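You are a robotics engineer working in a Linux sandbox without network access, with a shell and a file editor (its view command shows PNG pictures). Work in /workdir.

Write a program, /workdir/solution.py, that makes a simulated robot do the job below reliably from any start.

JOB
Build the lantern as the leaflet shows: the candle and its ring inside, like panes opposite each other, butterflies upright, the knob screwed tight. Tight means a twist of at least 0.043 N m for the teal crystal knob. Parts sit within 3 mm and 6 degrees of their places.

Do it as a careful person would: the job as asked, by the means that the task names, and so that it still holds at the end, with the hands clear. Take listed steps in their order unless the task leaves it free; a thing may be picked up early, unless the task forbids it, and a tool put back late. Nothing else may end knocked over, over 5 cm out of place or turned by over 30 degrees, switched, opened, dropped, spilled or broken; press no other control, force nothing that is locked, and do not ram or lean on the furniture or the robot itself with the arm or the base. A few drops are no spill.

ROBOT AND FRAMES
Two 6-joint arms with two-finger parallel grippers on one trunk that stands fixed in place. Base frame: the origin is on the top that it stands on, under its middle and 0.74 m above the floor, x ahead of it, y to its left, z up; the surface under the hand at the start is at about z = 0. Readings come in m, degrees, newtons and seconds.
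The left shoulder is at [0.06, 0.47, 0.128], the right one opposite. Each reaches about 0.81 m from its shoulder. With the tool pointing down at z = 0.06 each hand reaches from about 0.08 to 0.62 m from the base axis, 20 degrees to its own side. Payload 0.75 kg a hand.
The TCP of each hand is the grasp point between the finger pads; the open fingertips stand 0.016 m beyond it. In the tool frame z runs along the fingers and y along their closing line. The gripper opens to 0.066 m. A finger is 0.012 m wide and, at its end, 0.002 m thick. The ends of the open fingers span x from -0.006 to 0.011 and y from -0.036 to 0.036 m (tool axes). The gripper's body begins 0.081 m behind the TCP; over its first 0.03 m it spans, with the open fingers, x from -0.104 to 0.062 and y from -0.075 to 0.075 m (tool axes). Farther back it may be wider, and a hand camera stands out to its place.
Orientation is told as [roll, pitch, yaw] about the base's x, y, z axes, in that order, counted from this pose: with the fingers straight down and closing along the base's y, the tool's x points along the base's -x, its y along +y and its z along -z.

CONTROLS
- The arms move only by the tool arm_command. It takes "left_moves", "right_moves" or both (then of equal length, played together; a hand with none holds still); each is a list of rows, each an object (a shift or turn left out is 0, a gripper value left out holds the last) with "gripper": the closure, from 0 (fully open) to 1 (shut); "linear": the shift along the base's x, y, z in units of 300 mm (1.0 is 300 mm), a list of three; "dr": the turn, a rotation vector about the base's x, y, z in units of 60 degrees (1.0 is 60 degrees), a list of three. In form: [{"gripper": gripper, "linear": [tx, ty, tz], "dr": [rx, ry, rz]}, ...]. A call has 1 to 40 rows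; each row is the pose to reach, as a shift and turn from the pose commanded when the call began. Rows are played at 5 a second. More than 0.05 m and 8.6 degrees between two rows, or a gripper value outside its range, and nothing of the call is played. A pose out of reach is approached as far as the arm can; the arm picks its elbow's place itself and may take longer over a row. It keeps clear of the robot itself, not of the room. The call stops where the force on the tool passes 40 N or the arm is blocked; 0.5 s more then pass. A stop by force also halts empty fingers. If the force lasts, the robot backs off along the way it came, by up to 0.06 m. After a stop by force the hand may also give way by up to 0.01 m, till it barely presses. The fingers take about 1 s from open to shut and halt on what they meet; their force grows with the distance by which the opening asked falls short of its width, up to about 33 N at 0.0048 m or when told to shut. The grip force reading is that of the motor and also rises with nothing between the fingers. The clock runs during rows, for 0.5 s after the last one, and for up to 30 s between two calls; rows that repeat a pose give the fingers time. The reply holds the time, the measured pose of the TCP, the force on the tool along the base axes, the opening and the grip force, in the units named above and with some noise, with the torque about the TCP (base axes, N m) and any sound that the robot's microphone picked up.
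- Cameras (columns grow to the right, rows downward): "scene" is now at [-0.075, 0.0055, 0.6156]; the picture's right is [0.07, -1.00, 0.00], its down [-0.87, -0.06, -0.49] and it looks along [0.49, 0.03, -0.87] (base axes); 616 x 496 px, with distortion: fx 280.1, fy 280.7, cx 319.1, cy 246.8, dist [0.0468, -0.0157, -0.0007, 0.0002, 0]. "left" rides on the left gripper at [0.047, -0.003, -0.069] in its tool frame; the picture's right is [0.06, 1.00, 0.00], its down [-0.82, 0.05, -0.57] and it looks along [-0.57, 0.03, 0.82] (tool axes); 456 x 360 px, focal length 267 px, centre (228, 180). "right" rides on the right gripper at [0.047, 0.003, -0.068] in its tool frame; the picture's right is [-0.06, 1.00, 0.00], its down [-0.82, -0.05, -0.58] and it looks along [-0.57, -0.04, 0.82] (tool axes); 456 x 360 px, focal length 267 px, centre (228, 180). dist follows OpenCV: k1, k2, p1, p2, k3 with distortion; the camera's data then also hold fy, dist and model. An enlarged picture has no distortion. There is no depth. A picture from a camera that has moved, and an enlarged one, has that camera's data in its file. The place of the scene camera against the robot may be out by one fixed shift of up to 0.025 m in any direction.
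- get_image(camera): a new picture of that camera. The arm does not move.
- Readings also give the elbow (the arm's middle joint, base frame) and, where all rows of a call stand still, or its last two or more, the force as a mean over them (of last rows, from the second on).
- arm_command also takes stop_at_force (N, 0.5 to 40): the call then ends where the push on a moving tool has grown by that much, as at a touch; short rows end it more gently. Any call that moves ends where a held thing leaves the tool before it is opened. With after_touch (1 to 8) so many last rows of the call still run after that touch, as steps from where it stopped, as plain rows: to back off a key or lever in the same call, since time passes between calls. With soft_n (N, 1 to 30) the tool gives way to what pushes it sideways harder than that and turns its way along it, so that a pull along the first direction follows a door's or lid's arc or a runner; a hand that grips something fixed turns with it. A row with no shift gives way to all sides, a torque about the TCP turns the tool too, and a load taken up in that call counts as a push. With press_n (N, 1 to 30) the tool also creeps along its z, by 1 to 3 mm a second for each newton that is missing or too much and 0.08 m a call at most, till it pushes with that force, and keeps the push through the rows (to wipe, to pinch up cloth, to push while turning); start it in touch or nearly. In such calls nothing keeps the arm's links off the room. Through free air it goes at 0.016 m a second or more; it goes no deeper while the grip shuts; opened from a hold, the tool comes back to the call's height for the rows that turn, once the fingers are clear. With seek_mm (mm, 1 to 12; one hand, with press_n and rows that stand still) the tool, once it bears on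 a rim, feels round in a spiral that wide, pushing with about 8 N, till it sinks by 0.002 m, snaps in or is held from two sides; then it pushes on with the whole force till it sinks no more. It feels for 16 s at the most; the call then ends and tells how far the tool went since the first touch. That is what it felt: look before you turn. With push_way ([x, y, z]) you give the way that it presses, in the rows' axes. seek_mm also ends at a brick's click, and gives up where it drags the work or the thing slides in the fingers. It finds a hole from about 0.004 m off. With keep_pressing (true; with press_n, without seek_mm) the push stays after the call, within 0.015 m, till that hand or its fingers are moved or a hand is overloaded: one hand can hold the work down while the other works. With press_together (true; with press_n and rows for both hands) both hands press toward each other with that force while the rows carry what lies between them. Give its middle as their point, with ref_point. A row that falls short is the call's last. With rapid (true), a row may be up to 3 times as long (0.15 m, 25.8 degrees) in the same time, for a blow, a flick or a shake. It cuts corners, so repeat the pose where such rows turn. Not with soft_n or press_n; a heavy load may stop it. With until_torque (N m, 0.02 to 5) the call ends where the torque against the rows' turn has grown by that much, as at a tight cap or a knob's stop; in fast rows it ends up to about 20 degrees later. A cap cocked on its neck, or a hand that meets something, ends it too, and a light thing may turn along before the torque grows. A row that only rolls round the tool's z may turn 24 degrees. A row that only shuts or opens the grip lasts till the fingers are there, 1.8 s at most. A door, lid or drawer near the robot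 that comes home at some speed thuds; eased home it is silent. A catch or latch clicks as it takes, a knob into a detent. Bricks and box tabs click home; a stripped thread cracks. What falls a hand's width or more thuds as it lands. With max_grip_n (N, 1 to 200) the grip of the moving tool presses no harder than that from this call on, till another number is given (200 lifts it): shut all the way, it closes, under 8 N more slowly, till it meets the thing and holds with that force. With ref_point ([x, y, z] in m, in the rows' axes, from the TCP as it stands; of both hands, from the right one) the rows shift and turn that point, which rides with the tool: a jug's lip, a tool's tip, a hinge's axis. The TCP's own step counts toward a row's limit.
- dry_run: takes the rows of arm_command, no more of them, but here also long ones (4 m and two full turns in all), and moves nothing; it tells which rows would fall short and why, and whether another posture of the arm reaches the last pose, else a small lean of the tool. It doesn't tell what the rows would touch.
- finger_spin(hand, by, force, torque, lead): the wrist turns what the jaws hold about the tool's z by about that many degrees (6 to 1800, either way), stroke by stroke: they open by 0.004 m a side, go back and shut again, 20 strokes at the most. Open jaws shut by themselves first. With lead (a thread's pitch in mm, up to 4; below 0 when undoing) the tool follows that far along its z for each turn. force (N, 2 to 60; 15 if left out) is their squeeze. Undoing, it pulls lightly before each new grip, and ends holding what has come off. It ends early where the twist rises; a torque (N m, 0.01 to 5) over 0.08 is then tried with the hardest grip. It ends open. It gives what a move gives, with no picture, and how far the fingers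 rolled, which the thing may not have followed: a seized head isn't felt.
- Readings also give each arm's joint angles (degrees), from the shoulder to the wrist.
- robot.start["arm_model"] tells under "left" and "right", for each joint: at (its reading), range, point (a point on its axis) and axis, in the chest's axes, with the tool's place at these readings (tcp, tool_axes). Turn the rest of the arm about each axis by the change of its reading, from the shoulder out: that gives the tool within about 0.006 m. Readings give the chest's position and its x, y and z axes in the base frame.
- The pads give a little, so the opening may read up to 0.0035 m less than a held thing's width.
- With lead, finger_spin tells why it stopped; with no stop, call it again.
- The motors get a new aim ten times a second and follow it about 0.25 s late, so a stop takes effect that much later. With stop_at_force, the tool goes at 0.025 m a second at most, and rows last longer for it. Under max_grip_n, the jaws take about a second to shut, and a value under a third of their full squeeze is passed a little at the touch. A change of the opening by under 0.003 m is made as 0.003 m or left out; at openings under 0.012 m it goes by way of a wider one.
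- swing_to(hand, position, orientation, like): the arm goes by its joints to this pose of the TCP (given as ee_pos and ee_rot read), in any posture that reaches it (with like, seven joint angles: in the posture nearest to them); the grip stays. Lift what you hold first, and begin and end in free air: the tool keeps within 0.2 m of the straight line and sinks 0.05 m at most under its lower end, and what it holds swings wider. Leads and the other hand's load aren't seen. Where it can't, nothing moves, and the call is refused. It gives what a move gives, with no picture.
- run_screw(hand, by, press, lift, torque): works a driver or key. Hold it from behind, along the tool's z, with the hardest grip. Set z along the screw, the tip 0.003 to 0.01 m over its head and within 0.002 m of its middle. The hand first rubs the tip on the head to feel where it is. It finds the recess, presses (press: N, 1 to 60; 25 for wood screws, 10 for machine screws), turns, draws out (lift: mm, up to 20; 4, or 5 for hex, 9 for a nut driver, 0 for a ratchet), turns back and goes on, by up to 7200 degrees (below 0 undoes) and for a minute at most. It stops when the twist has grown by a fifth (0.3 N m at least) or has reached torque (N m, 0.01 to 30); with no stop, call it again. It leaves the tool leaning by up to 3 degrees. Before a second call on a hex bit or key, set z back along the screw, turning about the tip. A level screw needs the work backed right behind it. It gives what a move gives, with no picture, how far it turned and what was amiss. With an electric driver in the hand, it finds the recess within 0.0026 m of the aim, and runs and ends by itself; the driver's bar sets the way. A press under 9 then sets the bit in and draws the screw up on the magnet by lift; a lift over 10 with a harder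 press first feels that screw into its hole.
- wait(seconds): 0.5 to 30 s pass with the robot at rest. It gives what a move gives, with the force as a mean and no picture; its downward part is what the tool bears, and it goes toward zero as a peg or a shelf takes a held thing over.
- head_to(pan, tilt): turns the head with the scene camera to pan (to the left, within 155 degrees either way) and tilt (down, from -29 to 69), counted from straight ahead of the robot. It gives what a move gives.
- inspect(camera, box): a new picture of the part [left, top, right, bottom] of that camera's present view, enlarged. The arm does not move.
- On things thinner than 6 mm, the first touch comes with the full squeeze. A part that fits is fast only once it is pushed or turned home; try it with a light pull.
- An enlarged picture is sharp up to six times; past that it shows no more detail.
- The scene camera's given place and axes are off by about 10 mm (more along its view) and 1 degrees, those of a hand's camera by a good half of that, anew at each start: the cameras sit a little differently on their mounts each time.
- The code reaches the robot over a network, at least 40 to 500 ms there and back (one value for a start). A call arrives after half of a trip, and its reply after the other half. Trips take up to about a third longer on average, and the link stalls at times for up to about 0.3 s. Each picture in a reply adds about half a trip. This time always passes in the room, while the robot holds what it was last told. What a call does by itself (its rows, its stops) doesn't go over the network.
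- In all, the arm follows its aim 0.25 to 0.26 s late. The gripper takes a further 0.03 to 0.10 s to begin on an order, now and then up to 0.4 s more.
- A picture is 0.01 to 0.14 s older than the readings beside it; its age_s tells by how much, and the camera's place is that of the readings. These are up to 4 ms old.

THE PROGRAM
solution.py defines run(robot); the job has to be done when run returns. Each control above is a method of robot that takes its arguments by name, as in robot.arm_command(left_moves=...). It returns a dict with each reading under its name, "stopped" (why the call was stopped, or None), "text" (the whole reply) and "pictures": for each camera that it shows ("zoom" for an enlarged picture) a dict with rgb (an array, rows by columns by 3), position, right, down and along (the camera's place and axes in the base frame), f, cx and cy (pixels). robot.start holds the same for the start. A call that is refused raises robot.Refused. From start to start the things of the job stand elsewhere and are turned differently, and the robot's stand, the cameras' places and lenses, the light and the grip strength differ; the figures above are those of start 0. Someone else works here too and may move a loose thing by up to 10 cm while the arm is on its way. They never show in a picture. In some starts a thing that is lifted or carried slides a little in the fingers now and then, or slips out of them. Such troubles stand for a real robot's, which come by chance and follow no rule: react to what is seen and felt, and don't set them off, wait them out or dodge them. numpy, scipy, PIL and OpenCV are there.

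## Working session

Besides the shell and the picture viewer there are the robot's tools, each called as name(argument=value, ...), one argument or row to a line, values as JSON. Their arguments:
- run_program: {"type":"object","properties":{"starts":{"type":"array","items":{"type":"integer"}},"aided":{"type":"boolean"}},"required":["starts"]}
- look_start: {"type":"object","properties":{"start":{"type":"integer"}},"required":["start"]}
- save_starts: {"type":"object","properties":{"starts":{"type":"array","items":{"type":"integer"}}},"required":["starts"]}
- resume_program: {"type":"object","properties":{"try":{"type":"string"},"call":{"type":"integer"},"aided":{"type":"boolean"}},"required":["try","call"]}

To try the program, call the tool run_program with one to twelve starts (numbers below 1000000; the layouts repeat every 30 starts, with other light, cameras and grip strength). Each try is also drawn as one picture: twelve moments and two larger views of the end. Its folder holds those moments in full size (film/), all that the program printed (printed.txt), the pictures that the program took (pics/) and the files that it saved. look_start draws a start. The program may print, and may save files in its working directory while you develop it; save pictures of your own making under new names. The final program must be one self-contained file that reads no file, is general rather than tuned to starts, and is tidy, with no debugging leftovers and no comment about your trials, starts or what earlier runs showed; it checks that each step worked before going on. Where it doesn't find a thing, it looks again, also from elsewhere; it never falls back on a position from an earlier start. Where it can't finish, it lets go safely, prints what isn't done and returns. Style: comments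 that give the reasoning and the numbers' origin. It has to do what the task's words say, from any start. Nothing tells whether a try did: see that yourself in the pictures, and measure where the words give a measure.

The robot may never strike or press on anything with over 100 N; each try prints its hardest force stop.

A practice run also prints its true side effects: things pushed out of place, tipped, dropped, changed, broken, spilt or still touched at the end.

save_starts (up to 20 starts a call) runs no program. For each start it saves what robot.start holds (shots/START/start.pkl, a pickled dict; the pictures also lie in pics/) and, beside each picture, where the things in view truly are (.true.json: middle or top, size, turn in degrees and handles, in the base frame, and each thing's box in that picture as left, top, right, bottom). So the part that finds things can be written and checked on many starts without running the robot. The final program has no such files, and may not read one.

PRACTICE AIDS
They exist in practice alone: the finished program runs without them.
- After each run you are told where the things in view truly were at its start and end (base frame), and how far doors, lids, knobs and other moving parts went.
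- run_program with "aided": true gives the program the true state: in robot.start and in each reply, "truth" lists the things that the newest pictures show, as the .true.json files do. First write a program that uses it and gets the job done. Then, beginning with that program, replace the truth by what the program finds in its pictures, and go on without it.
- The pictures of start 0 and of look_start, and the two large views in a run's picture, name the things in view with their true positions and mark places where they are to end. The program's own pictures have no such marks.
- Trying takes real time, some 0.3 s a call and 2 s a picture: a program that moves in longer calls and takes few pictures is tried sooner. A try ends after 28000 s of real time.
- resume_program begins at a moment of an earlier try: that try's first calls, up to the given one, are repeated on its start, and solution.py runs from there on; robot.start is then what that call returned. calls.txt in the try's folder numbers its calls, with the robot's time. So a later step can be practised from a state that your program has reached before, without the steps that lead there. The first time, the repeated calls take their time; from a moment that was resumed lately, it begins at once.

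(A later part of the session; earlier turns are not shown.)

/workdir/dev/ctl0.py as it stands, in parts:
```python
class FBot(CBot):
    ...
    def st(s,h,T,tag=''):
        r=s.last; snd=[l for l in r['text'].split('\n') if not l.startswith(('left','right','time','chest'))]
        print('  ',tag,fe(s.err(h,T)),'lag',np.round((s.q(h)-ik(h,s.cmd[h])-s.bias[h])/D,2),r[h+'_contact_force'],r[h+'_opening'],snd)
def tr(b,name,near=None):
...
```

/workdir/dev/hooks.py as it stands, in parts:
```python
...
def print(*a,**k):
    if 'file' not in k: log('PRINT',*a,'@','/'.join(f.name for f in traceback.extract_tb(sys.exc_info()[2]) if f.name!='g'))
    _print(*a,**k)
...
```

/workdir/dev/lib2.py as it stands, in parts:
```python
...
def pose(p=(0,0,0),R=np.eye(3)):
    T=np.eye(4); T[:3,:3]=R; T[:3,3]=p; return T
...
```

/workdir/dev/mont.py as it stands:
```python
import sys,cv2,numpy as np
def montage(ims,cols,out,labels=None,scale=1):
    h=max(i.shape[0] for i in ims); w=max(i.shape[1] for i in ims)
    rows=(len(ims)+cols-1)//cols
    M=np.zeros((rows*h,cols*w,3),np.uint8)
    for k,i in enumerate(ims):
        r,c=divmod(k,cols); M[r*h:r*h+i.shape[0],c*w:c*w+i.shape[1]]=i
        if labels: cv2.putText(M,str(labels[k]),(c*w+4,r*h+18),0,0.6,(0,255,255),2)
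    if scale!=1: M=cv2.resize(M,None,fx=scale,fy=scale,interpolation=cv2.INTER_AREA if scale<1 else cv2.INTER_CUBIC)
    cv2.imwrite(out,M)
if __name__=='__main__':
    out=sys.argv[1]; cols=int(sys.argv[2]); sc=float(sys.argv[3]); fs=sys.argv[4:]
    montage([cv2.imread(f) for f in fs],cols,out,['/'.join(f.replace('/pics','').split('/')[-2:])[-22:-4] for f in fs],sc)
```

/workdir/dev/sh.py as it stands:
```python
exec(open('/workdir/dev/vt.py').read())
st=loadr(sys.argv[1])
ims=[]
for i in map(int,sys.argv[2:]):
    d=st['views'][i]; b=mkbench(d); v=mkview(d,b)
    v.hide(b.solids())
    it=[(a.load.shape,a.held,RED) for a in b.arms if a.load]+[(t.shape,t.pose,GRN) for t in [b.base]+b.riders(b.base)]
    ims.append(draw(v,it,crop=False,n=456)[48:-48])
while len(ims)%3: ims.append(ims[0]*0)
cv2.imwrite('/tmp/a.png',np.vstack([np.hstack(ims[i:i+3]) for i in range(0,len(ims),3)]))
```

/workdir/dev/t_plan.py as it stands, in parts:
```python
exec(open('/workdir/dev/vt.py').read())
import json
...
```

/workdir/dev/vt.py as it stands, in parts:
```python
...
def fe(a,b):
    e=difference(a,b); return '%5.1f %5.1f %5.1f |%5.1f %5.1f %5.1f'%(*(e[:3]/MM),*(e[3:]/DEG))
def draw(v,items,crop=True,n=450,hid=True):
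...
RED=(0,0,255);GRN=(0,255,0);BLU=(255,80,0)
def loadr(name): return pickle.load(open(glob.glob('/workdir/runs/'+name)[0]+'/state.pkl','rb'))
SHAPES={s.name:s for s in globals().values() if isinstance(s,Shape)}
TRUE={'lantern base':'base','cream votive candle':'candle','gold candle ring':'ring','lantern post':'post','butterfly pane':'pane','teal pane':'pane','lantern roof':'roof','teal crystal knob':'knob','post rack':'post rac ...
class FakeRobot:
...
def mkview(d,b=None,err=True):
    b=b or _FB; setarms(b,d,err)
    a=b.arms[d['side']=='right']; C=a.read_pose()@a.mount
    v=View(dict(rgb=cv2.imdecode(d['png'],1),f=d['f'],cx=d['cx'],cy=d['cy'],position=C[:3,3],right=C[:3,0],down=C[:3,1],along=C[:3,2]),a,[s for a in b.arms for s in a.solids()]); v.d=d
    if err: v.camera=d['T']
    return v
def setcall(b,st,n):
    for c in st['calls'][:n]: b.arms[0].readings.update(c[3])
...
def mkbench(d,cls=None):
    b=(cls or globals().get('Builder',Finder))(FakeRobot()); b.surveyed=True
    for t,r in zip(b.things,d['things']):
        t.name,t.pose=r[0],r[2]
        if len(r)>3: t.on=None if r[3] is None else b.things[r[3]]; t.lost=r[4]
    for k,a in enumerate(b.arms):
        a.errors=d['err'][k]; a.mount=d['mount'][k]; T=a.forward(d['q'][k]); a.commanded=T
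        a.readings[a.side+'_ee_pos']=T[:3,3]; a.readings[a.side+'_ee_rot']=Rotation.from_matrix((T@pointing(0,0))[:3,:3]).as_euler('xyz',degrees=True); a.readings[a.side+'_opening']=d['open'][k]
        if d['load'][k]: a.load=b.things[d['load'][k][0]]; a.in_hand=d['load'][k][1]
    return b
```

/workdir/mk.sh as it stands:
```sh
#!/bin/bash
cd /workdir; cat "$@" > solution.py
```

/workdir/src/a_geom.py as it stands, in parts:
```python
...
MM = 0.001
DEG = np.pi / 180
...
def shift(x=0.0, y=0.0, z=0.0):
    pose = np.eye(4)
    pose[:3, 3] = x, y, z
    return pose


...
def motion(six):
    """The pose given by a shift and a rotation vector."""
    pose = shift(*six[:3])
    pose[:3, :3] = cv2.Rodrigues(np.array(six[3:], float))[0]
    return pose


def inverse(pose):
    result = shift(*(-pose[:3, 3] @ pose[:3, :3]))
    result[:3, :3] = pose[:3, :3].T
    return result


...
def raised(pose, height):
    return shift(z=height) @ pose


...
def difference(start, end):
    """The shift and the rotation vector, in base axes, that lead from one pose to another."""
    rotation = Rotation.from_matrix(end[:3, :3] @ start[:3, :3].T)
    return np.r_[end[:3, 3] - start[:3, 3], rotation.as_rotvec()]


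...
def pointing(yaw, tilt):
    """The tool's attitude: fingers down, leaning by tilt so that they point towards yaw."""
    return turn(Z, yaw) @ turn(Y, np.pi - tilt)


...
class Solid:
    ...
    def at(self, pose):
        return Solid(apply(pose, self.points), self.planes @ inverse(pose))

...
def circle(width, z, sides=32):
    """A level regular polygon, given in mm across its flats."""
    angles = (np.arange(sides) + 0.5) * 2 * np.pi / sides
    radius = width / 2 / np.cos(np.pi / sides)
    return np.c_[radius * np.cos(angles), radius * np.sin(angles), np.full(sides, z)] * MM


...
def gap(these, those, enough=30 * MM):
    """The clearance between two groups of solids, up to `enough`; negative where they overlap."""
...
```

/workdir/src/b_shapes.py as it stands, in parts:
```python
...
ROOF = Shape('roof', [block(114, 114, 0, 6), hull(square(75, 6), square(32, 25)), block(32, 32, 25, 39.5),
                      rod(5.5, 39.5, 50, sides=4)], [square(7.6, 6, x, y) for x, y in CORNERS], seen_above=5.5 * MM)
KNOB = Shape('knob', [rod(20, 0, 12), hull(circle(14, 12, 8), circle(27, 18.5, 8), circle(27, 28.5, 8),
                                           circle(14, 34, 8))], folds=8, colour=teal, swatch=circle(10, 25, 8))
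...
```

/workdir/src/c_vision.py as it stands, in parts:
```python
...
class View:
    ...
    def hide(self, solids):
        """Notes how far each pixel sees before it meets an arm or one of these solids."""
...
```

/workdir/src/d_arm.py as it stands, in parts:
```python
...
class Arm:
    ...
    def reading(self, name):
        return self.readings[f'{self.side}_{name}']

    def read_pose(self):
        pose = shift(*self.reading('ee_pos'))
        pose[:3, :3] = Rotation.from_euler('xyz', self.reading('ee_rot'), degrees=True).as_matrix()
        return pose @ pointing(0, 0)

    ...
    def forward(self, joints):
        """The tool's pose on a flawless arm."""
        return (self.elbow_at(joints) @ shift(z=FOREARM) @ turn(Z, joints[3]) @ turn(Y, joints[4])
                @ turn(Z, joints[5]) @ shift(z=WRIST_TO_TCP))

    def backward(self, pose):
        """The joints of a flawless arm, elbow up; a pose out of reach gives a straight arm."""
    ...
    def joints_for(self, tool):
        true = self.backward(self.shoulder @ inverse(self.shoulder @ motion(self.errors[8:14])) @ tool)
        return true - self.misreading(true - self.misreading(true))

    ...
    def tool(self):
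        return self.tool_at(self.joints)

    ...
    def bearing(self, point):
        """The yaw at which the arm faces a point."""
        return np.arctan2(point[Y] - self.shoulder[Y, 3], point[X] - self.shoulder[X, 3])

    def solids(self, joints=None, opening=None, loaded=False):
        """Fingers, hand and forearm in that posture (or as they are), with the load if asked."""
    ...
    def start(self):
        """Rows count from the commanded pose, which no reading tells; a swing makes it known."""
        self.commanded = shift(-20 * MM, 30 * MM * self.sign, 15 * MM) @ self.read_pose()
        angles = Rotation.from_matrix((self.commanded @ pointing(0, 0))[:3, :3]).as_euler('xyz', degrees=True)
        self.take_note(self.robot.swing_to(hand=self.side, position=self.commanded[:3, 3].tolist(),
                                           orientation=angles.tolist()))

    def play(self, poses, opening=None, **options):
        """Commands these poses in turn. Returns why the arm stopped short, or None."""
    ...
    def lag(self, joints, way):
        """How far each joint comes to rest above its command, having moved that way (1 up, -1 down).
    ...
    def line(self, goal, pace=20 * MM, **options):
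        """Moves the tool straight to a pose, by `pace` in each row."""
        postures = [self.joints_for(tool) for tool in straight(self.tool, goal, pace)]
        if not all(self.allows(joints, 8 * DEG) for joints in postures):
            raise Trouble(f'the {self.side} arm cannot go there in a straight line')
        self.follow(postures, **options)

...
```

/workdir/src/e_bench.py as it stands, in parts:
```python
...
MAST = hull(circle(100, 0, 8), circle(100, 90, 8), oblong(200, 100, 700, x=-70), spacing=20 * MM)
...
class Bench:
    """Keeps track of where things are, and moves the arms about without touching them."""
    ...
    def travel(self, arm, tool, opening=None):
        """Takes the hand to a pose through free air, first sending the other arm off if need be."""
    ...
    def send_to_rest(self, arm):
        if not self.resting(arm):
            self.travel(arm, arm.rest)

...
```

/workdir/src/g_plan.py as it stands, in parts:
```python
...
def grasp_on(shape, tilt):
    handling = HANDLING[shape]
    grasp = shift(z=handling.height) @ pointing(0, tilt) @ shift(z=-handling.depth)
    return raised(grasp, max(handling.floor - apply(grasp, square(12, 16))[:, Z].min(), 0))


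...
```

```bash
cd /workdir && cat > /tmp/t7.py <<'E'
exec(open('/workdir/dev/vt.py').read())
st=loadr(sys.argv[1]); last=None
for i,d in enumerate(st['views']):
    t=[t for t in d['truth'] if t['name']=='pane rack']
    if t and (t[0]['centre'],t[0]['yaw'])!=last and (last is None or np.abs(np.subtract(last[0],t[0]['centre'])).max()>.0015):
        last=(t[0]['centre'],t[0]['yaw']); print('v%d c%d'%(i,d['n']),last[0][:2],last[1],end='; ')
print()
E
for s in 9 20 5; do python /tmp/t7.py 031_start$s; dev/L 031_start$s | grep -A3 "== .* pane" | grep "eye_up\|==" | cut -c1-62| sed 's/TRUE.*//; s/from.*//' | paste - - - ; done
cat > dev/sh2.py <<'E'
exec(open('/workdir/dev/vt.py').read())
ims=[]
for a in sys.argv[1:]:
    if '_' in a: st=loadr(a); continue
    d=st['views'][int(a)]; b=mkbench(d); v=mkview(d,b); v.hide(b.solids())
    ims.append(draw(v,[(t.shape,t.pose,RED) for t in b.things[1:] if t.pose is not None and not any(t is a.load for a in b.arms)],crop=False,n=340)[36:-36])
while len(ims)%4: ims.append(ims[0]*0)
cv2.imwrite('/tmp/a.png',np.vstack([np.hstack(ims[i:i+4]) for i in range(0,len(ims),4)]))
E
sed -i "s/t.name,t.pose=r\[0\],r\[2\]/t.shape,t.pose=SHAPES[r[1]],r[2]/" dev/vt.py; python dev/sh2.py 031_start9 76 77 82 83
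```

```text
v1 c9 [0.273, -0.19] -90.0; v78 c341 [0.276, -0.149] -90.0; 
323 == butterfly pane right cost 0.01 tilt 0 	325 eye_up v75 0.90 -3.3 -12.4 0.1 | 1.3 -2.2 -0.1 	327 eye_up v76 0.83 -2.1 -2.8 -0.3 | 2.5 -1.1 -1.0 
329 eye_up v77 0.71 -3.0 -4.9 -0.2 | -0.8 -3.2 1.1 	366 == butterfly pane right cost 0.35 tilt 12 	368 eye_up v83 0.74 -1.2 3.9 -0.1 | -2.2 -4.6 1.5 
370 eye_up v84 0.67 -3.0 -0.2 -0.3 | -0.8 -2.9 0.2 		
v4 c14 [0.273, -0.19] -90.0; v94 c427 [0.271, -0.195] -86.0; v101 c515 [0.272, -0.184] -83.0; 
292 == butterfly pane right cost 0.46 tilt 12 	295 eye_up v70 0.83 -2.0 0.2 -0.1 | -1.8 -1.3 1.6 	329 == butterfly pane right cost 0.00 tilt 0 
331 eye_up v76 0.80 -1.3 6.9 0 | 0 -0.1 3.1 	333 eye_up v77 0.86 0.1 6.2 0.3 | 2.6 -0.6 -1.2 	369 == teal pane right cost 0.42 tilt 12 
371 eye_up v83 0.89 -2.8 -2.2 -0.1 | 0.9 -2.6 0.7 	373 eye_up v84 0.89 0 0.2 0 | 0 0.1 -0.7 	409 == teal pane right cost 0.00 tilt 0 
411 eye_up v90 0.70 -1.2 8.1 0 | 0 0 2.8 	413 eye_up v91 0.76 -1.1 10.3 0 | 0 -0.1 1.4 	415 eye_up v92 0.68 -1.5 10.4 0 | 0 -0.2 1.2 
476 == teal pane right cost 0.29 tilt 12 	478 eye_up v97 0.87 -0.2 1.6 0 | 0 0.1 -1.3 	515 == teal pane right cost 0.45 tilt -12 
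517 eye_up v102 0.70 -0.5 -0.3 -0.1 | -0.4 -0.4 -1.5 	519 eye_up v103 0.56 -0.2 -0.1 0 | 0 0 1.3 	
v1 c7 [0.323, -0.19] -90.0; v90 c432 [0.321, -0.19] -90.0; v100 c493 [0.319, -0.196] -86.0; 
338 == butterfly pane right cost 0.00 tilt 0 	342 eye_up v77 0.78 -0.4 -14.4 -0.1 | 0.9 -2.1 0.6 	344 eye_up v78 0.87 -3.3 12.8 0 | 0 0 -0.3 
346 eye_up v79 0.87 0.2 -0.6 0 | 0 -0.1 -0.5 	387 == butterfly pane right cost 0.37 tilt 12 	389 eye_up v85 0.84 -4.0 -3.2 0.1 | 0 0.1 1.5 
391 eye_up v86 0.87 -0.1 -4.4 0 | 0 0 -0.5 	435 == teal pane right cost 0.46 tilt 12 	437 eye_up v92 0.70 -2.5 1.7 0 | 0 0 1.0 
477 == teal pane right cost 0.00 tilt 0 	479 eye_up v98 0.81 -6.8 2.8 0 | 0 -0.1 9.7 	481 eye_up v99 0.78 2.6 2.4 0 | 0 -0.1 -4.3 
```

View /tmp/a.png

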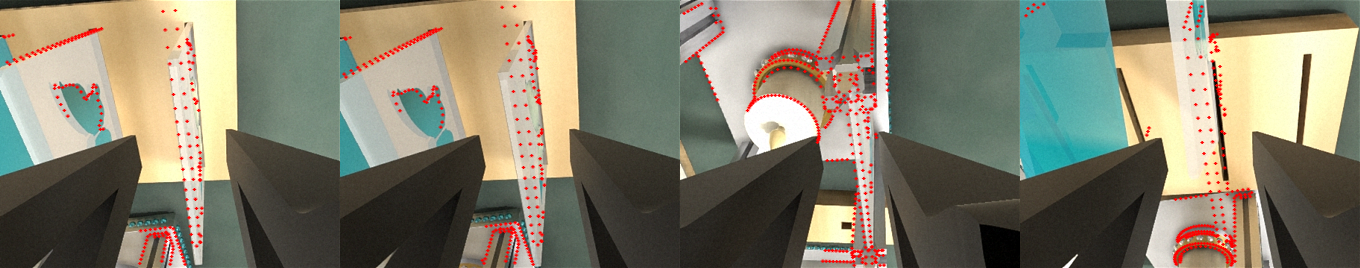

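```bash
cd /workdir
echo == 1; dev/L 031_start1 | grep "==\|PRINT\|enter\|confirm" | sed 's/cost.*//; s/@.*//; s/PRINT Trying again, as//' | cut -c1-60 | sed -n '11,42p' | paste - - ; echo == 12; dev/L 031_start12 105 | grep -v "line_up\|TROUB" | sed 's/PRINT Trying again, as//; s/persist.advance.fetch//' | head -14; echo == 7;  dev/L 031_start7 | grep -B2 -A1 "PRINT Try" | grep -v TROUB| cut -c1-100
```

```text
== 1
235 enter ring True	238 == post left 
273 enter post False	297 enter post True
300 == post left 	323 enter post False
342 enter post False	363 enter post True
366 == post left 	399 enter post True
402 == post right 	434 enter post False
446 enter post False	462 enter post False
486 enter post False	508 enter post True
511 == butterfly pane right 	550 enter butterfly pane False
582 enter butterfly pane True	585 == butterfly pane right 
624 enter butterfly pane True	627 == teal pane right 
662 enter teal pane True	665 == teal pane right 
700 enter teal pane True	703 == roof left 
710  the left arm stopped in row 6 (left hand): the held thi	724 confirm roof (249.8 283.2 32.1) t0.5 TRUE(-3.8 -2.2 0.9)
724 == roof left 	755 enter roof True
758 == knob right 	794 == knob right 
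== 12
105 picked 1.3 -0.3 0.9 | 0.1 -0.4 -0.1 open 47.2
112 lower -3 -1.0 0.2 -0.2 | -0.1 0.3 -0.1
115 eye_up v41 0.87 0.5 -1.8 -0.6 | -0.1 0 -9.3 TRUE(1.5 -1.1 0.6) t0
115 == candle left cost 0.11 tilt 90 from (46.5 169.3 18.7) to (114.2 25.8 27.0) q [-81 29 84 0 62 -35]
117 eye_up v42 0.83 -0.2 0.4 0.5 | 0 0.2 0.1 TRUE(4.1 1.8 -0.2) t90
124 picked 0.5 -1.0 -0.1 | -0.2 0.1 -0.1 open 36.4
125  there is no free way for the left arm. @ /carry_to/travel/travel
132 lower -3 0.1 -0.9 0 | -0.2 0.1 0.2
135 eye_up v43 0.84 0.5 -1.7 0.3 | 0 0.2 -0.3 TRUE(3.6 1.4 -0.5) t90
135 == candle left cost 0.32 tilt -90 from (46.8 167.9 19.3) to (114.2 25.8 27.0) q [-81 29 84 0 62 144]
138 eye_up v44 0.88 -0.5 -0.4 -0.2 | 0 -0.1 0.2 TRUE(4.1 1.8 -0.3) t90
143 picked -1.8 0.9 -0.3 | -0.1 0 -0.1 open 36.2
143  there is no free way for the left arm. @ /carry_to/travel
150 lower -3 -0.2 -1.5 -0.3 | -0.3 -0.1 0
== 7
151 enter candle True
154 PRINT Trying again, as the candle is not where it should be. @ persist/advance/insert/eye_up
157 register v46 0.72 -1.0 -0.3 -0.4 | 0 -0.1 0.1 az -60
--
536 PRINT Trying again, as the lantern is not where it was. @ persist/advance/insert/enter/sunk/watc
550 confirm base (279.7 -39.8 21.1) t0.4 TRUE(0.3 -3.2 -0.1) t0 v115
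```

```bash
cd /workdir && dev/L 031_start1 | grep "adjust\|== base\|sort_p" | cut -c1-100; dev/L 031_start1 100 135 | grep -v line_up| cut -c1-100 | head -8; dev/L 031_start1 238 297 | cut -c1-110 | head -12; dev/L 031_start1 794 850 | grep -v "line_up\|TROUB"| cut -c1-110 | head -10; python dev/sh2.py 031_start7 45 031_start12 46 49 031_start1 41
```

```text
41 adjust n14 med 0.14 max [0.17 0.19 0.21]
67 adjust n26 med 0.15 max [0.26 0.3 0.49]
71 sort_panes ('(228.8 -33.2 0)', ['b', 'b', 't', 't'])
92 == base right cost 0.06 tilt 12 from (252.8 -45.1 8.0) to (280.0 -40.0 8.0) q [ 59 25 91 8 56 -51
100 picked -0.2 0.1 1.2 | 0.2 -0.3 -0.2 open 47.2
110 lower -3 -0.8 -0.5 -0.7 | -0.1 0.2 0.1
113 eye_up v38 0.81 -0.3 -0.3 -0.7 | 0.1 0 -0.4 TRUE(-5.7 -1.7 0.7) t0
113 == candle left cost 0.19 tilt 24 from (100.8 101.6 8.2) to (279.7 -40.3 27.3) q [-66 28 84 0 45 
116 eye_up v39 0.93 0.3 -1.0 0.2 | -0.2 -0.2 -0.3 TRUE(-5.2 -0.5 0.2) t0
118 eye_up v40 0.91 -0.1 0.3 0.1 | -0.1 -0.1 -0.9 TRUE(-5.1 -0.7 0.1) t0
123 picked 1.2 0.8 -1.1 | 0 0 0 open 36.4
127 register v41 0.82 -0.4 1.0 -0.2 | 0.1 0.1 0 az -59
238 eye_up v55 0.86 0.2 0.4 -0.1 | 0 0 0.6 TRUE(-5.0 -2.2 0.8) t0
238 == post left cost 0.07 tilt 12 from (350.2 92.4 17.0) to (311.2 13.4 14.4) q [-58 26 75 -7 67 16]
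241 eye_up v56 0.80 0.1 0 0 | 0 0 0.2 TRUE(-5.3 -2.3 0.2) t0
245 line_up True -0.7 0 2.8 | 0.1 0.2 0.2
248 picked -0.6 1.1 -2.4 | 0.3 0.1 -0.2 open 15.2
251 register v57 0.87 0.4 0.5 0 | 0 0.2 0.1 az -92
253 register v58 0.83 -0.3 0.9 0 | 0 0.3 0.1 az -47
253 gauge 0.65 0.4 -0.1 -0.3 | 0.8 0.2 -0.1 TRUE(-5.4 -1.6 0.1) t0
266 line_up True 0.5 -0.4 2.6 | -0.2 -0.2 0
271 lower 1 0.1 -0.5 2.4 | 0.1 0.1 0.1
272 press -0.7 0.5 0.1 | 0.1 0 -0.1
273 register v59 0.81 -0.3 1.2 -0.3 | 0 0.3 0.2 az -47
794 eye_up v134 0.88 -1.6 3.0 0 | 0 0 0.6 TRUE(-5.4 -2.0 0.5) t90
794 == knob right cost 0.70 tilt -66 from (160.2 -64.8 21.4) to (279.8 -40.5 179.8) q [ 42 6 110 75 56 73]
798 eye_up v135 0.88 0 -1.0 0.2 | 0 0 -0.1 TRUE(-5.3 -1.1 0.3) t90
800 eye_up v136 0.90 -0.3 0 0.1 | 0 0 0 TRUE(-5.0 -1.1 0.2) t90
817 picked 9.4 8.1 -8.2 | 0.3 -1.4 -0.9 open 26.0
821 register v137 0.83 0.5 1.2 1.5 | 0.4 0.2 0.2 az 95
823 register v138 0.76 -0.4 0.3 1.1 | -0.3 0.2 0.1 az 156
823 PRINT Trying again, as the knob cannot be made out in the hand. @ persist/advance/insert/gauge
831 lower -3 0.5 1.0 0 | 0.1 -0.1 -0.1
834 eye_up v139 0.88 -3.7 8.4 1.1 | -7.7 7.5 -0.2 TRUE(-5.3 -1.4 -0.7) t79
```

View /tmp/a.png

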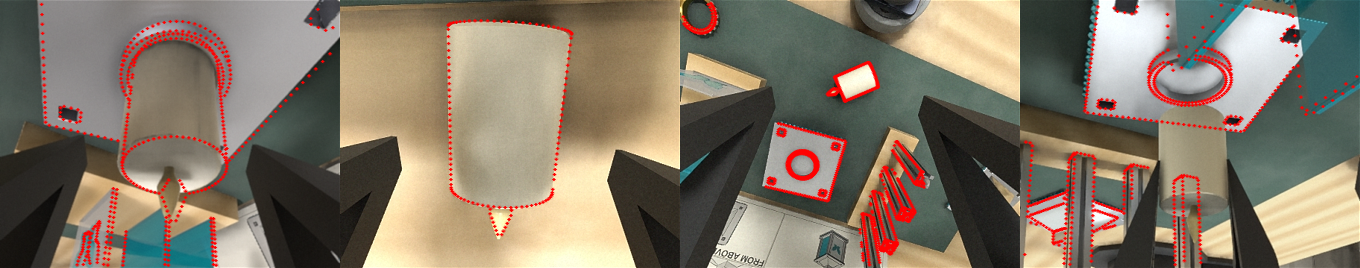

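```bash
cd /workdir && dev/L 031_start1 273 510 | grep -B3 "enter post False" | grep -v "register\|enter\|--\|sunk" | cut -c1-80; dev/L 031_start1 801 900 | grep -v "register\|TROUB\|gauge"| cut -c1-100 | sed -n '1p;7,14p'; cat > /tmp/t8.py <<'E'
exec(open('/workdir/dev/vt.py').read())
st=loadr('031_start1'); last={}
for i,d in enumerate(st['views']):
  for t in d['truth']:
    if t['name'] in('lantern base','post rack') and np.abs(np.subtract(last.get(t['name'],0),t['centre'])).max()>.002:
        last[t['name']]=t['centre']; print('v%d c%d'%(i,d['n']),t['name'],t['centre'],t['yaw'],d['tag'])
b=mkbench(st['views'][136]); a=b.arms[1]
for n in (802,803,815,835,836,837,838,840,842):
    setcall(b,st,n); print(n,st['calls'][n-1][1],(a.joints/DEG).astype(int),a.tool[:3,3]*1e3,a.reading('contact_force'),[int(gap(a.solids(),s,.1)*1e3) for s in ([MAST],ROOF.at(b.roof.pose))])
E
python /tmp/t8.py
```

```text
273 gauge 0.74 0.6 -0.4 0.8 | 0.2 -0.2 -0.7 TRUE(-6.1 -0.6 -1.4) t0
314 gauge 0.74 0.6 -2.2 -3.2 | -0.4 -0.7 -1.9 TRUE(-5.3 -1.6 0.9) t0
319 line_up True 0.1 0.5 6.2 | 0.1 0 0
323 lower 1 1.4 -4.0 12.5 | -0.7 -0.3 0
329 gauge 0.73 -0.1 -0.2 0.1 | 0 0.1 -1.8 TRUE(-5.9 -1.1 0.1) t1
340 line_up True -0.4 0.5 3.6 | 0.2 -0.1 -0.4
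342 lower 1 1.0 -2.0 16.1 | -0.4 -0.2 0
418 gauge 0.81 -1.7 -1.8 0.5 | -1.0 -0.5 -1.8 TRUE(-5.2 -1.4 0.1) t0
431 line_up True -0.5 0.3 2.4 | -0.2 0 -0.3
434 lower 1 0.5 1.9 12.7 | 0.5 -0.2 0.1
439 gauge 0.79 -0.7 -3.1 -0.2 | -1.1 0.5 -1.7 TRUE(-4.7 0.4 -0.1) t1
442 line_up True 0.5 -0.1 4.7 | 0 0 0
446 lower 1 0.5 4.1 12.4 | 1.1 -0.3 -0.4
451 gauge 0.81 -1.0 -3.0 0.3 | -0.6 0.4 -1.0 TRUE(-4.7 1.7 -0.1) t0
460 line_up True 0.5 0.6 1.7 | -0.1 0.1 -0.1
462 lower 1 0.4 2.0 12.7 | 0.5 -0.1 -0.2
467 gauge 0.80 0.1 -0.2 -0.3 | -0.8 -0.1 -0.6 TRUE(-4.7 1.7 0.9) t1
482 line_up True -0.6 0.9 5.4 | 0 0.2 -0.2
486 lower 1 0 2.6 12.2 | 0.8 -0.1 -0.2
814 line_up True 0.1 -1.9 1.7 | -0.1 0.1 -0.1
836 eye_up v140 0.88 0.3 -0.4 -0.1 | 0 0 -0.1 TRUE(-5.6 -1.0 -0.5) t79
846 line_up True -0.7 -0.5 4.6 | 0.2 -0.2 -0.1
849 picked -1.1 1.5 0.5 | 0.4 0 0.3 open 25.9
873 line_up True 0.9 2.3 7.3 | 1.2 -0.5 0.6
875 lower -1 0.9 1.1 10.8 | 0.9 0.3 -0.7
875 enter knob False
891 confirm base False v147
v0 c4 lantern base [0.247, -0.047, 0.021] -43.0 calibrate/find_base_roughly/look_down
v0 c4 post rack [0.273, 0.09, 0.019] -90.0 calibrate/find_base_roughly/look_down
v38 c113 lantern base [0.274, -0.042, 0.021] 14.0 set_down/g/eye_up
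v247 c1127 lantern base [0.252, 0.037, 0.021] -30.0 set_down/g/eye_up
v247 c1127 post rack [0.285, 0.123, 0.019] -108.0 set_down/g/eye_up
802 arm_command [ 86   8 122 -31  37  62] [144.73 -86.08  38.38] [-0.2, 6.9, 3.7] [27, 20]
803 arm_command [ 87   8 122 -29  37  61] [137.43 -89.59  34.91] [1.5, 11.7, -3.5] [24, 20]
815 arm_command [ 86   9 122 -31  34  62] [141.02 -73.59  39.4 ] [0.2, -14.9, 0.2] [22, 22]
835 arm_command [ 89   4 121 -28  40  60] [126.78 -84.77  63.18] [-0.8, 3.4, 5.6] [17, 42]
836 inspect [ 89   4 121 -28  40  60] [126.78 -84.77  63.18] [-0.8, 3.4, 5.6] [17, 42]
837 arm_command [ 87   8 122 -30  36  63] [133.89 -80.3   41.  ] [-0.2, 4.1, 7.2] [19, 26]
838 arm_command [ 87   9 122 -30  36  63] [137.01 -80.93  34.73] [-1.3, -10.2, 3.3] [21, 19]
840 arm_command [ 87   9 122 -31  35  64] [136.41 -76.79  35.21] [-0.7, -2.2, 5.4] [19, 20]
842 arm_command [ 87   9 121 -31  35  63] [137.5  -72.29  39.04] [-1.7, -9.0, 3.3] [17, 23]
```

```bash
cd /workdir && cat > /tmp/t8.py <<'E'
exec(open('/workdir/dev/vt.py').read())
st=loadr('031_start1')
b=mkbench(st['views'][136]); a=b.arms[1]
g=b.knob.pose@grasp_on(KNOB,-66*DEG); print(a.joints_for(g)/DEG, g[:3,3]*1e3)
for n in range(801,816,2):
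    setcall(b,st,n); print(n,a.joints/DEG,fe(g,a.tool)[:18],a.reading('contact_force'))
for i in (141,142):
    d=st['views'][i]; print(d['n'],[(t['name'],t['centre'],t['tilt']) for t in d['truth'] if 'knob' in t['name'] or 'roof' in t['name']])
E
python /tmp/t8.py;  W=170 dev/L 031_start1 850 882 | grep -v line_up|cut -c1-150; python dev/sh.py 031_start1 137 141 142
```

```text
[ 86.38   9.25 123.94 -31.64  33.8   62.98] [141.21 -85.18  29.91]
801 [ 86.6    8.84 121.89 -30.37  39.37  61.89]   4.0  -4.2   8.9  [-1.0, 4.7, 7.1]
803 [ 87.29   8.8  122.84 -29.89  37.76  61.67]  -3.8  -4.4   5.0  [1.5, 11.7, -3.5]
805 [ 86.81   8.32 124.09 -30.27  36.84  61.59]  -1.4  -9.4   2.8  [1.7, 13.7, -5.6]
807 [ 87.49   8.09 123.9  -31.23  36.11  62.77]  -5.0  -4.0   6.4  [1.8, 14.8, -4.3]
809 [ 86.6    7.63 123.55 -30.17  39.27  61.83]   2.8 -13.0   8.7  [0.3, -2.1, -10.0]
811 [ 86.96   7.69 122.48 -30.19  39.57  62.3 ]   1.4  -6.5  13.5  [1.4, -2.3, -11.4]
813 [ 86.85   7.32 122.7  -30.98  38.32  62.59]   2.1  -3.1  16.1  [1.2, -2.4, -8.3]
815 [ 86.61   9.19 122.13 -31.72  34.06  62.91]  -0.2  11.6   9.5  [0.2, -14.9, 0.2]
854 [('lantern roof', [0.275, -0.042, 0.159], 0), ('teal crystal knob', [0.272, -0.047, 0.233], 2)]
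856 [('lantern roof', [0.275, -0.042, 0.159], 0), ('teal crystal knob', [0.272, -0.047, 0.233], 2)]
854 register v141 0.82 0.1 1.2 1.2 | 0.3 0.2 0.2 az 95
856 register v142 0.81 -0.1 0.3 1.0 | -0.2 0.2 0.1 az 157
856 gauge 0.82 0.4 0.3 -1.5 | -1.2 -0.4 0.3 TRUE(-4.8 -1.9 0.6) t2
875 lower -1 0.9 1.1 10.8 | 0.9 0.3 -0.7
875 enter knob False
878 register TROUBLE the lantern is not where it was
878 PRINT Trying again, as the lantern is not where it was. @ persist/advance/insert/watch/register
```

View /tmp/a.png

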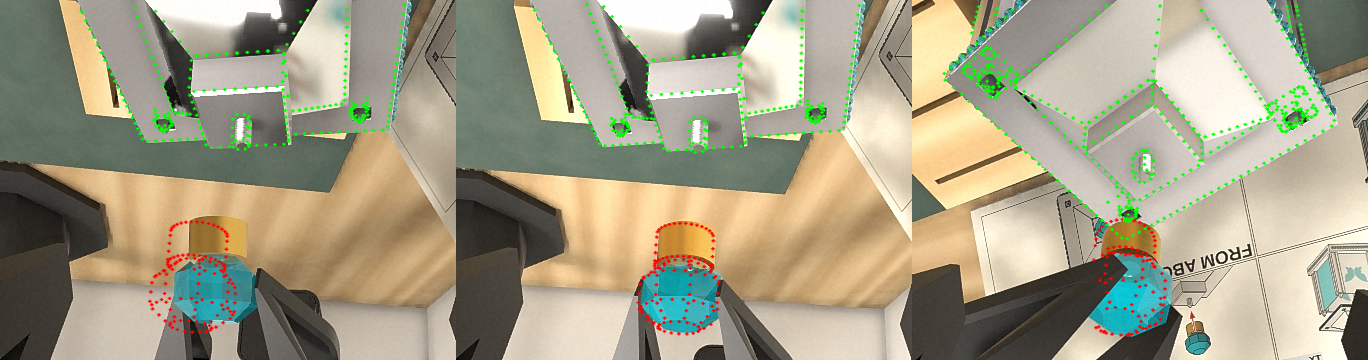

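```bash
cd /workdir && cat > dev/jt.py <<'E'
exec(open('/workdir/dev/vt.py').read())
def track(st,side):
    b=mkbench(st['views'][-1]); a=b.arms[side=='right']; C=None; out=[]
    for n,name,k,r in st['calls']:
        a.readings.update(r)
        if name=='swing_to' and k['hand']==side:
            C=shift(*k['position']); C[:3,:3]=Rotation.from_euler('xyz',k['orientation'],degrees=True).as_matrix(); C=C@pointing(0,0)
        if name=='arm_command' and side+'_moves' in k:
            m=k[side+'_moves'][-1]; O=shift(*C[:3,3]); C=O@motion(np.r_[np.array(m['linear'])*.3,np.array(m['dr'])*60*DEG])@inverse(O)@C
            out.append((n,a.backward(C)/DEG,a.joints/DEG,a.tool[:3,3]*1e3,r[side+'_contact_force']))
            if r['stopped']: C=a.read_pose()
    return out
if __name__=='__main__':
    o=track(loadr(sys.argv[1]),sys.argv[2]); lo,hi=map(int,sys.argv[3:5]); np.set_printoptions(precision=1)
    for p,(n,c,q,x,f) in zip(o,o[1:]):
        if lo<=n<=hi: print(n,'dq',q-p[2],'lag',q-c,x)
E
python dev/jt.py 031_start1 left 332 342 | sed 's/  */ /g'; python dev/jt.py 031_start1 right 797 805 | sed 's/  */ /g'
```

```text
332 dq [-0. -0.1 1.5 0. -1.4 -0. ] lag [ 0.1 1.7 0.3 0. 0.3 -0.4] [333.5 -68.3 131.1]
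333 dq [ 0. 0. -1. 0.1 1.2 0.1] lag [ 0.1 1.9 1.2 0. -0.2 -0.2] [333.4 -67.7 135.3]
334 dq [-0. 0. 0.5 -0.1 -1.1 0.1] lag [ 0.2 1.3 -0. 0. 0.4 -0.3] [333.9 -69.3 132.9]
335 dq [ 0. -0. -2. 0.3 1.5 -0.1] lag [ 0.2 2.9 -0.2 0.2 0.4 0. ] [335.8 -70.5 144.6]
336 dq [-0.1 -0. 2. -0.2 -1.7 0.4] lag [ 0.2 1.1 -0.2 0. 0.4 -0. ] [333.8 -69.8 133.6]
337 dq [ 0. 0.1 -0.7 0. 0.9 -0.5] lag [ 0.1 2.4 0.7 0.1 -0. 0. ] [333.9 -69.2 136.5]
338 dq [ 0. -0.1 2. -0.1 -1.6 -0. ] lag [ 0.2 1.7 0.9 -0. -0.4 -0.3] [333.2 -67.7 127.1]
339 dq [-0. -0. -1.4 -0. 1.3 0.1] lag [ 0.1 1.2 1.3 -0.1 -0.5 -0.2] [332.7 -68.7 134.5]
340 dq [-0. 0.2 0.3 0.1 -0.4 0.4] lag [ 0. 0.3 0.3 -0. 0.1 0. ] [332.9 -68.7 131.1]
341 dq [ 0. 0.1 -0. -0.1 -0.3 -0.2] lag [-0. 1.8 -0.3 -0. 0.6 0.1] [333.7 -69.4 130.8]
342 dq [ 0. -0.1 0.3 -0.1 -0.6 0. ] lag [ 0.1 1.7 -0.5 -0.1 0.5 0. ] [334.1 -70.2 130.6]
797 dq [11.1 7.9 14. -1.1 10.1 91.3] lag [ 0.5 2.2 -1.2 0.7 1.2 0.1] [138.6 -94.1 63.6]
799 dq [ 0.4 0. 0.9 -0.4 -1.1 0.3] lag [-0.1 4. -1. 0.6 0.6 0.1] [135.2 -95.1 60.1]
801 dq [-1.6 3.5 0.2 -2. -4. 1.6] lag [ 0.5 2.3 -1.2 0.8 1. -0.2] [145.2 -89.4 38.8]
802 dq [-0. 0. 0.3 -0.8 -1.6 0.9] lag [ 0.1 3. -1.3 0.8 0.8 0. ] [144.7 -86.1 38.4]
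803 dq [ 0.7 -0.1 0.6 1.3 -0. -1.1] lag [ 0.3 4.1 -1.2 -0.1 0.3 1.2] [137.4 -89.6 34.9]
804 dq [-0.6 0. 0.4 -1.8 -0.9 1.6] lag [ 0.7 3.6 -1.2 0.3 0.9 0.6] [143.2 -89.5 34.3]
805 dq [ 0.1 -0.5 0.8 1.4 -0. -1.7] lag [-0. 4.3 -0.9 -0.1 0.4 0.8] [139.8 -94.6 32.7]
```

```bash
cd /workdir && cat > /tmp/t9.py <<'E'
__name__='x'
exec(open('/workdir/dev/jt.py').read())
import os
W=230; im=np.full((4*W,6*W,3),255,np.uint8)
for r,(s,side) in enumerate(((1,'left'),(1,'right'),(11,'right'),(13,'right'))):
    o=track(loadr('031_start%d'%s),side)
    c=np.array([x[1] for x in o]); q=np.array([x[2] for x in o]); dq=np.diff(q,axis=0); lag=(q-c)[1:]
    for j in range(6):
        ox,oy=j*W+W//2,r*W+W//2; sc=25 if j==1 else 60
        cv2.rectangle(im,(j*W,r*W),(j*W+W,r*W+W),(0,0,0)); 
        for k in (-1,0,1): cv2.line(im,(j*W,oy-k*sc),(j*W+W,oy-k*sc),(200,200,200)); cv2.line(im,(ox+k*30,r*W),(ox+k*30,r*W+W),(200,200,200))
        for n,(a,b) in enumerate(zip(dq[:,j],lag[:,j])): cv2.circle(im,(int(ox+30*np.clip(a,-3.6,3.6)),int(oy-sc*np.clip(b,-110/sc,110/sc))),1,(255-255*n//len(dq),0,255*n//len(dq)),-1)
cv2.imwrite('/tmp/a.png',im)
E
python /tmp/t9.py
```

```text
(no output)
```

View /tmp/a.png

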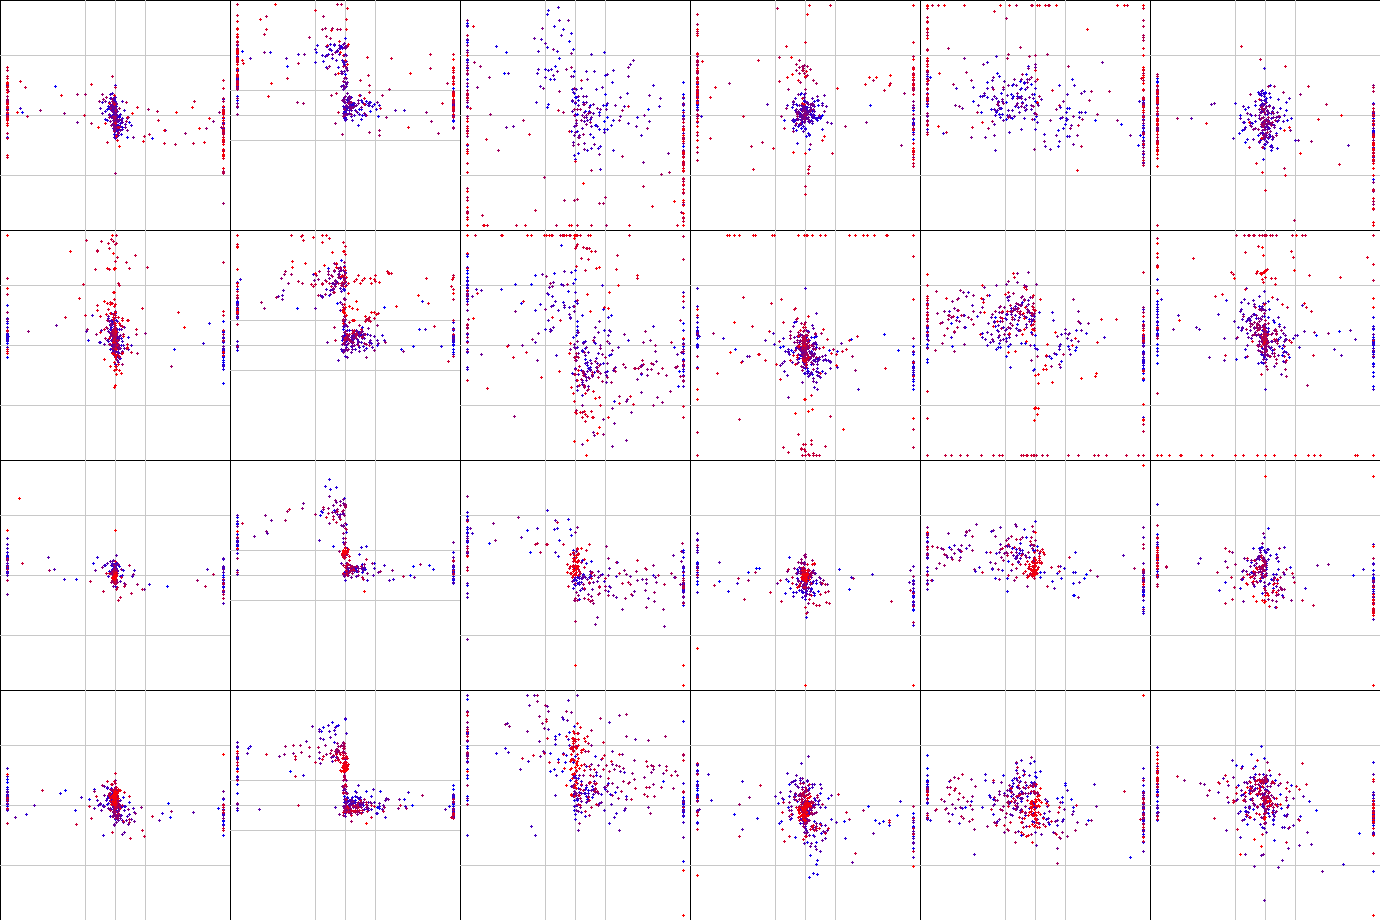

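```bash
cd /workdir
cat > /tmp/t10.py <<'E'
exec(open('/workdir/dev/vt.py').read())
def res(st,side,dec):
    b=mkbench(st['views'][-1]); a=b.arms[side=='right']; C=None; out=[]; q0=None
    for n,name,k,r in st['calls']:
        a.readings.update(r)
        if name=='swing_to' and k['hand']==side:
            C=shift(*k['position']); C[:3,:3]=Rotation.from_euler('xyz',k['orientation'],degrees=True).as_matrix(); C=C@pointing(0,0); q0=a.joints
        if name=='arm_command' and side+'_moves' in k:
            m=k[side+'_moves'][-1]; O=shift(*C[:3,3]); C=O@motion(np.r_[np.round(m['linear'],dec)*.3,np.round(m['dr'],dec)*60*DEG])@inverse(O)@C
            q=a.joints; out.append(difference(C,a.forward(q-a.lag(q,np.clip((q-q0)/.001,-1,1))))/np.r_[[MM]*3,[DEG]*3]); q0=q
        if r['stopped'] and side+'_moves' in k: C=a.read_pose()
    return np.array(out)
W=150; im=np.full((4*W,1200,3),255,np.uint8)
for r,(s,side) in enumerate(((1,'left'),(1,'right'),(11,'right'),(13,'right'))):
    st=loadr('031_start%d'%s)
    print(s,side,[np.median(np.abs(np.diff(res(st,side,d),axis=0)),axis=0)[3:].round(2) for d in (9,3,2)])
    e=res(st,side,9)
    for h in (0,1):
        cv2.line(im,(h*600,r*W+W//2),(h*600+600,r*W+W//2),(0,0,0))
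        for j,col in enumerate(((0,0,255),(0,160,0),(255,0,0))):
            for n,v in enumerate(e[:,3*h+j]): cv2.circle(im,(h*600+n*590//len(e),int(r*W+W//2-np.clip(v*(4,20)[h],-74,74))),1,col,-1)
cv2.imwrite('/tmp/a.png',im)
E
python /tmp/t10.py
```

```text
1 left [array([0.41, 0.31, 0.25]), array([0.42, 0.33, 0.25]), array([0.59, 0.43, 0.3 ])]
1 right [array([0.4 , 0.28, 0.24]), array([0.41, 0.29, 0.24]), array([0.48, 0.35, 0.27])]
11 right [array([0.38, 0.35, 0.24]), array([0.42, 0.35, 0.23]), array([0.56, 0.44, 0.27])]
13 right [array([0.33, 0.34, 0.26]), array([0.36, 0.33, 0.26]), array([0.44, 0.45, 0.3 ])]
```

View /tmp/a.png

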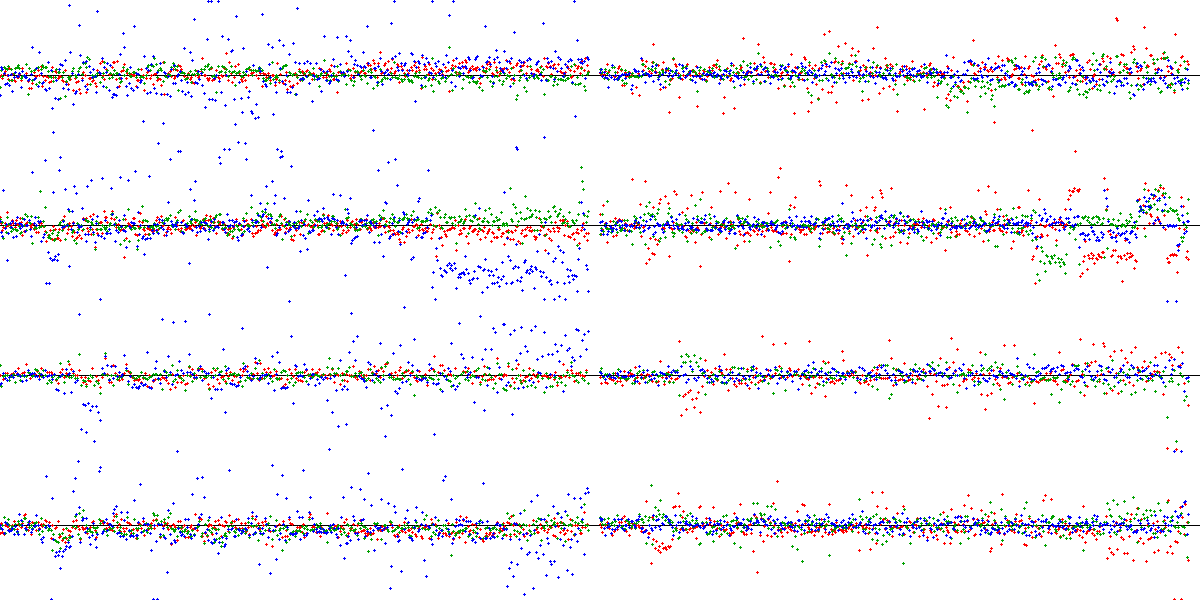

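```bash
cd /workdir
cat > exp/e40.py <<'E'

import pickle
def run(robot):
    b=Bench(robot); out=[]
    for a in b.arms: a.start()
    b.send_to_rest(b.arms[1]); a=b.arms[0]
    P=shift(.30,.0,.25); P=P@pointing(a.bearing(P[:3,3]),30*DEG); b.travel(a,P)
    for name,n,rest,step in (('hold',1,3,0),('fast',1,3,4),('slow',6,3,4),('norest',1,0,4),('tiny',1,3,1.5),('big',1,3,8)):
        for rep in range(1 if name=='hold' else 3):
            a.play([raised(P,.03)]*3+[P]*3)
            for k in range(7):
                C=a.commanded; a.play([raised(C,-step*MM*(i+1)/n) for i in range(n)]+[raised(C,-step*MM)]*rest)
                out.append((name,(a.joints-a.backward(a.commanded))/DEG,difference(a.commanded@shift(z=.09),a.read_pose()@shift(z=.09))[:3]/MM))
    pickle.dump(out,open('o.pkl','wb'))
E
./mk.sh src/[a-e]_*.py exp/e40.py
```

```text
(no output)
```

run_program(
  starts=[1],
  aided=true,
)

```text
start 1: the program ran to its end; ended at 217 s after 132 calls; force stops 0; side effects: none; picture: runs/032_start1/film.png
truly, at the start (base frame, m): lantern base middle [0.247, -0.047, 0.021], turned -43.0 degrees; cream votive candle middle [0.096, 0.1, 0.045], turned -79.0 degrees; gold candle ring middle [0.102, -0.108, 0.014], turned 4.0 degrees; lantern post middle [0.201, 0.09, 0.082], turned -90.0 degrees; butterfly pane middle [0.199, -0.19, 0.066], turned -90.0 degrees; lantern post middle [0.249, 0.09, 0.082], turned -90.0 degrees; teal pane middle [0.295, -0.19, 0.066], turned -90.0 degrees; lantern post middle [0.297, 0.09, 0.082], turned -90.0 degrees; butterfly pane middle [0.247, -0.19, 0.066], turned -90.0 degrees; lantern post middle [0.345, 0.09, 0.082], turned -90.0 degrees; teal pane middle [0.343, -0.19, 0.066], turned -90.0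 degrees; lantern roof middle [0.247, 0.281, 0.033], turned -23.0 degrees; teal crystal knob middle [0.223, -0.278, 0.022], turned -45.0 degrees; leaflet middle [0.49, -0.035, 0.133], turned -90.0 degrees; post rack middle [0.273, 0.09, 0.019], turned -90.0 degrees; green project board middle [0.223, -0.035, 0.004], turned -90.0 degrees
truly, at the end (base frame, m): lantern base middle [0.247, -0.047, 0.021], turned -43.0 degrees; cream votive candle middle [0.096, 0.1, 0.045], turned -79.0 degrees; gold candle ring middle [0.102, -0.108, 0.014], turned 4.0 degrees; lantern post middle [0.201, 0.09, 0.082], turned -90.0 degrees; butterfly pane middle [0.199, -0.19, 0.066], turned -90.0 degrees; lantern post middle [0.249, 0.09, 0.082], turned -90.0 degrees; teal pane middle [0.295, -0.19, 0.066], turned -90.0 degrees; lantern post middle [0.297, 0.09, 0.082], turned -90.0 degrees; butterfly pane middle [0.247, -0.19, 0.066], turned -90.0 degrees; lantern post middle [0.345, 0.09, 0.082], turned -90.0 degrees; teal pane middle [0.343, -0.19, 0.066], turned -90.0 degrees; lantern roof middle [0.247, 0.281, 0.033], turned -23.0 degrees; teal crystal knob middle [0.223, -0.278, 0.022], turned -45.0 degrees; post rack middle [0.273, 0.09, 0.019], turned -90.0 degrees; green project board middle [0.223, -0.035, 0.004], turned -90.0 degrees; leaflet middle [0.49, -0.035, 0.133], turned -90.0 degrees
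```

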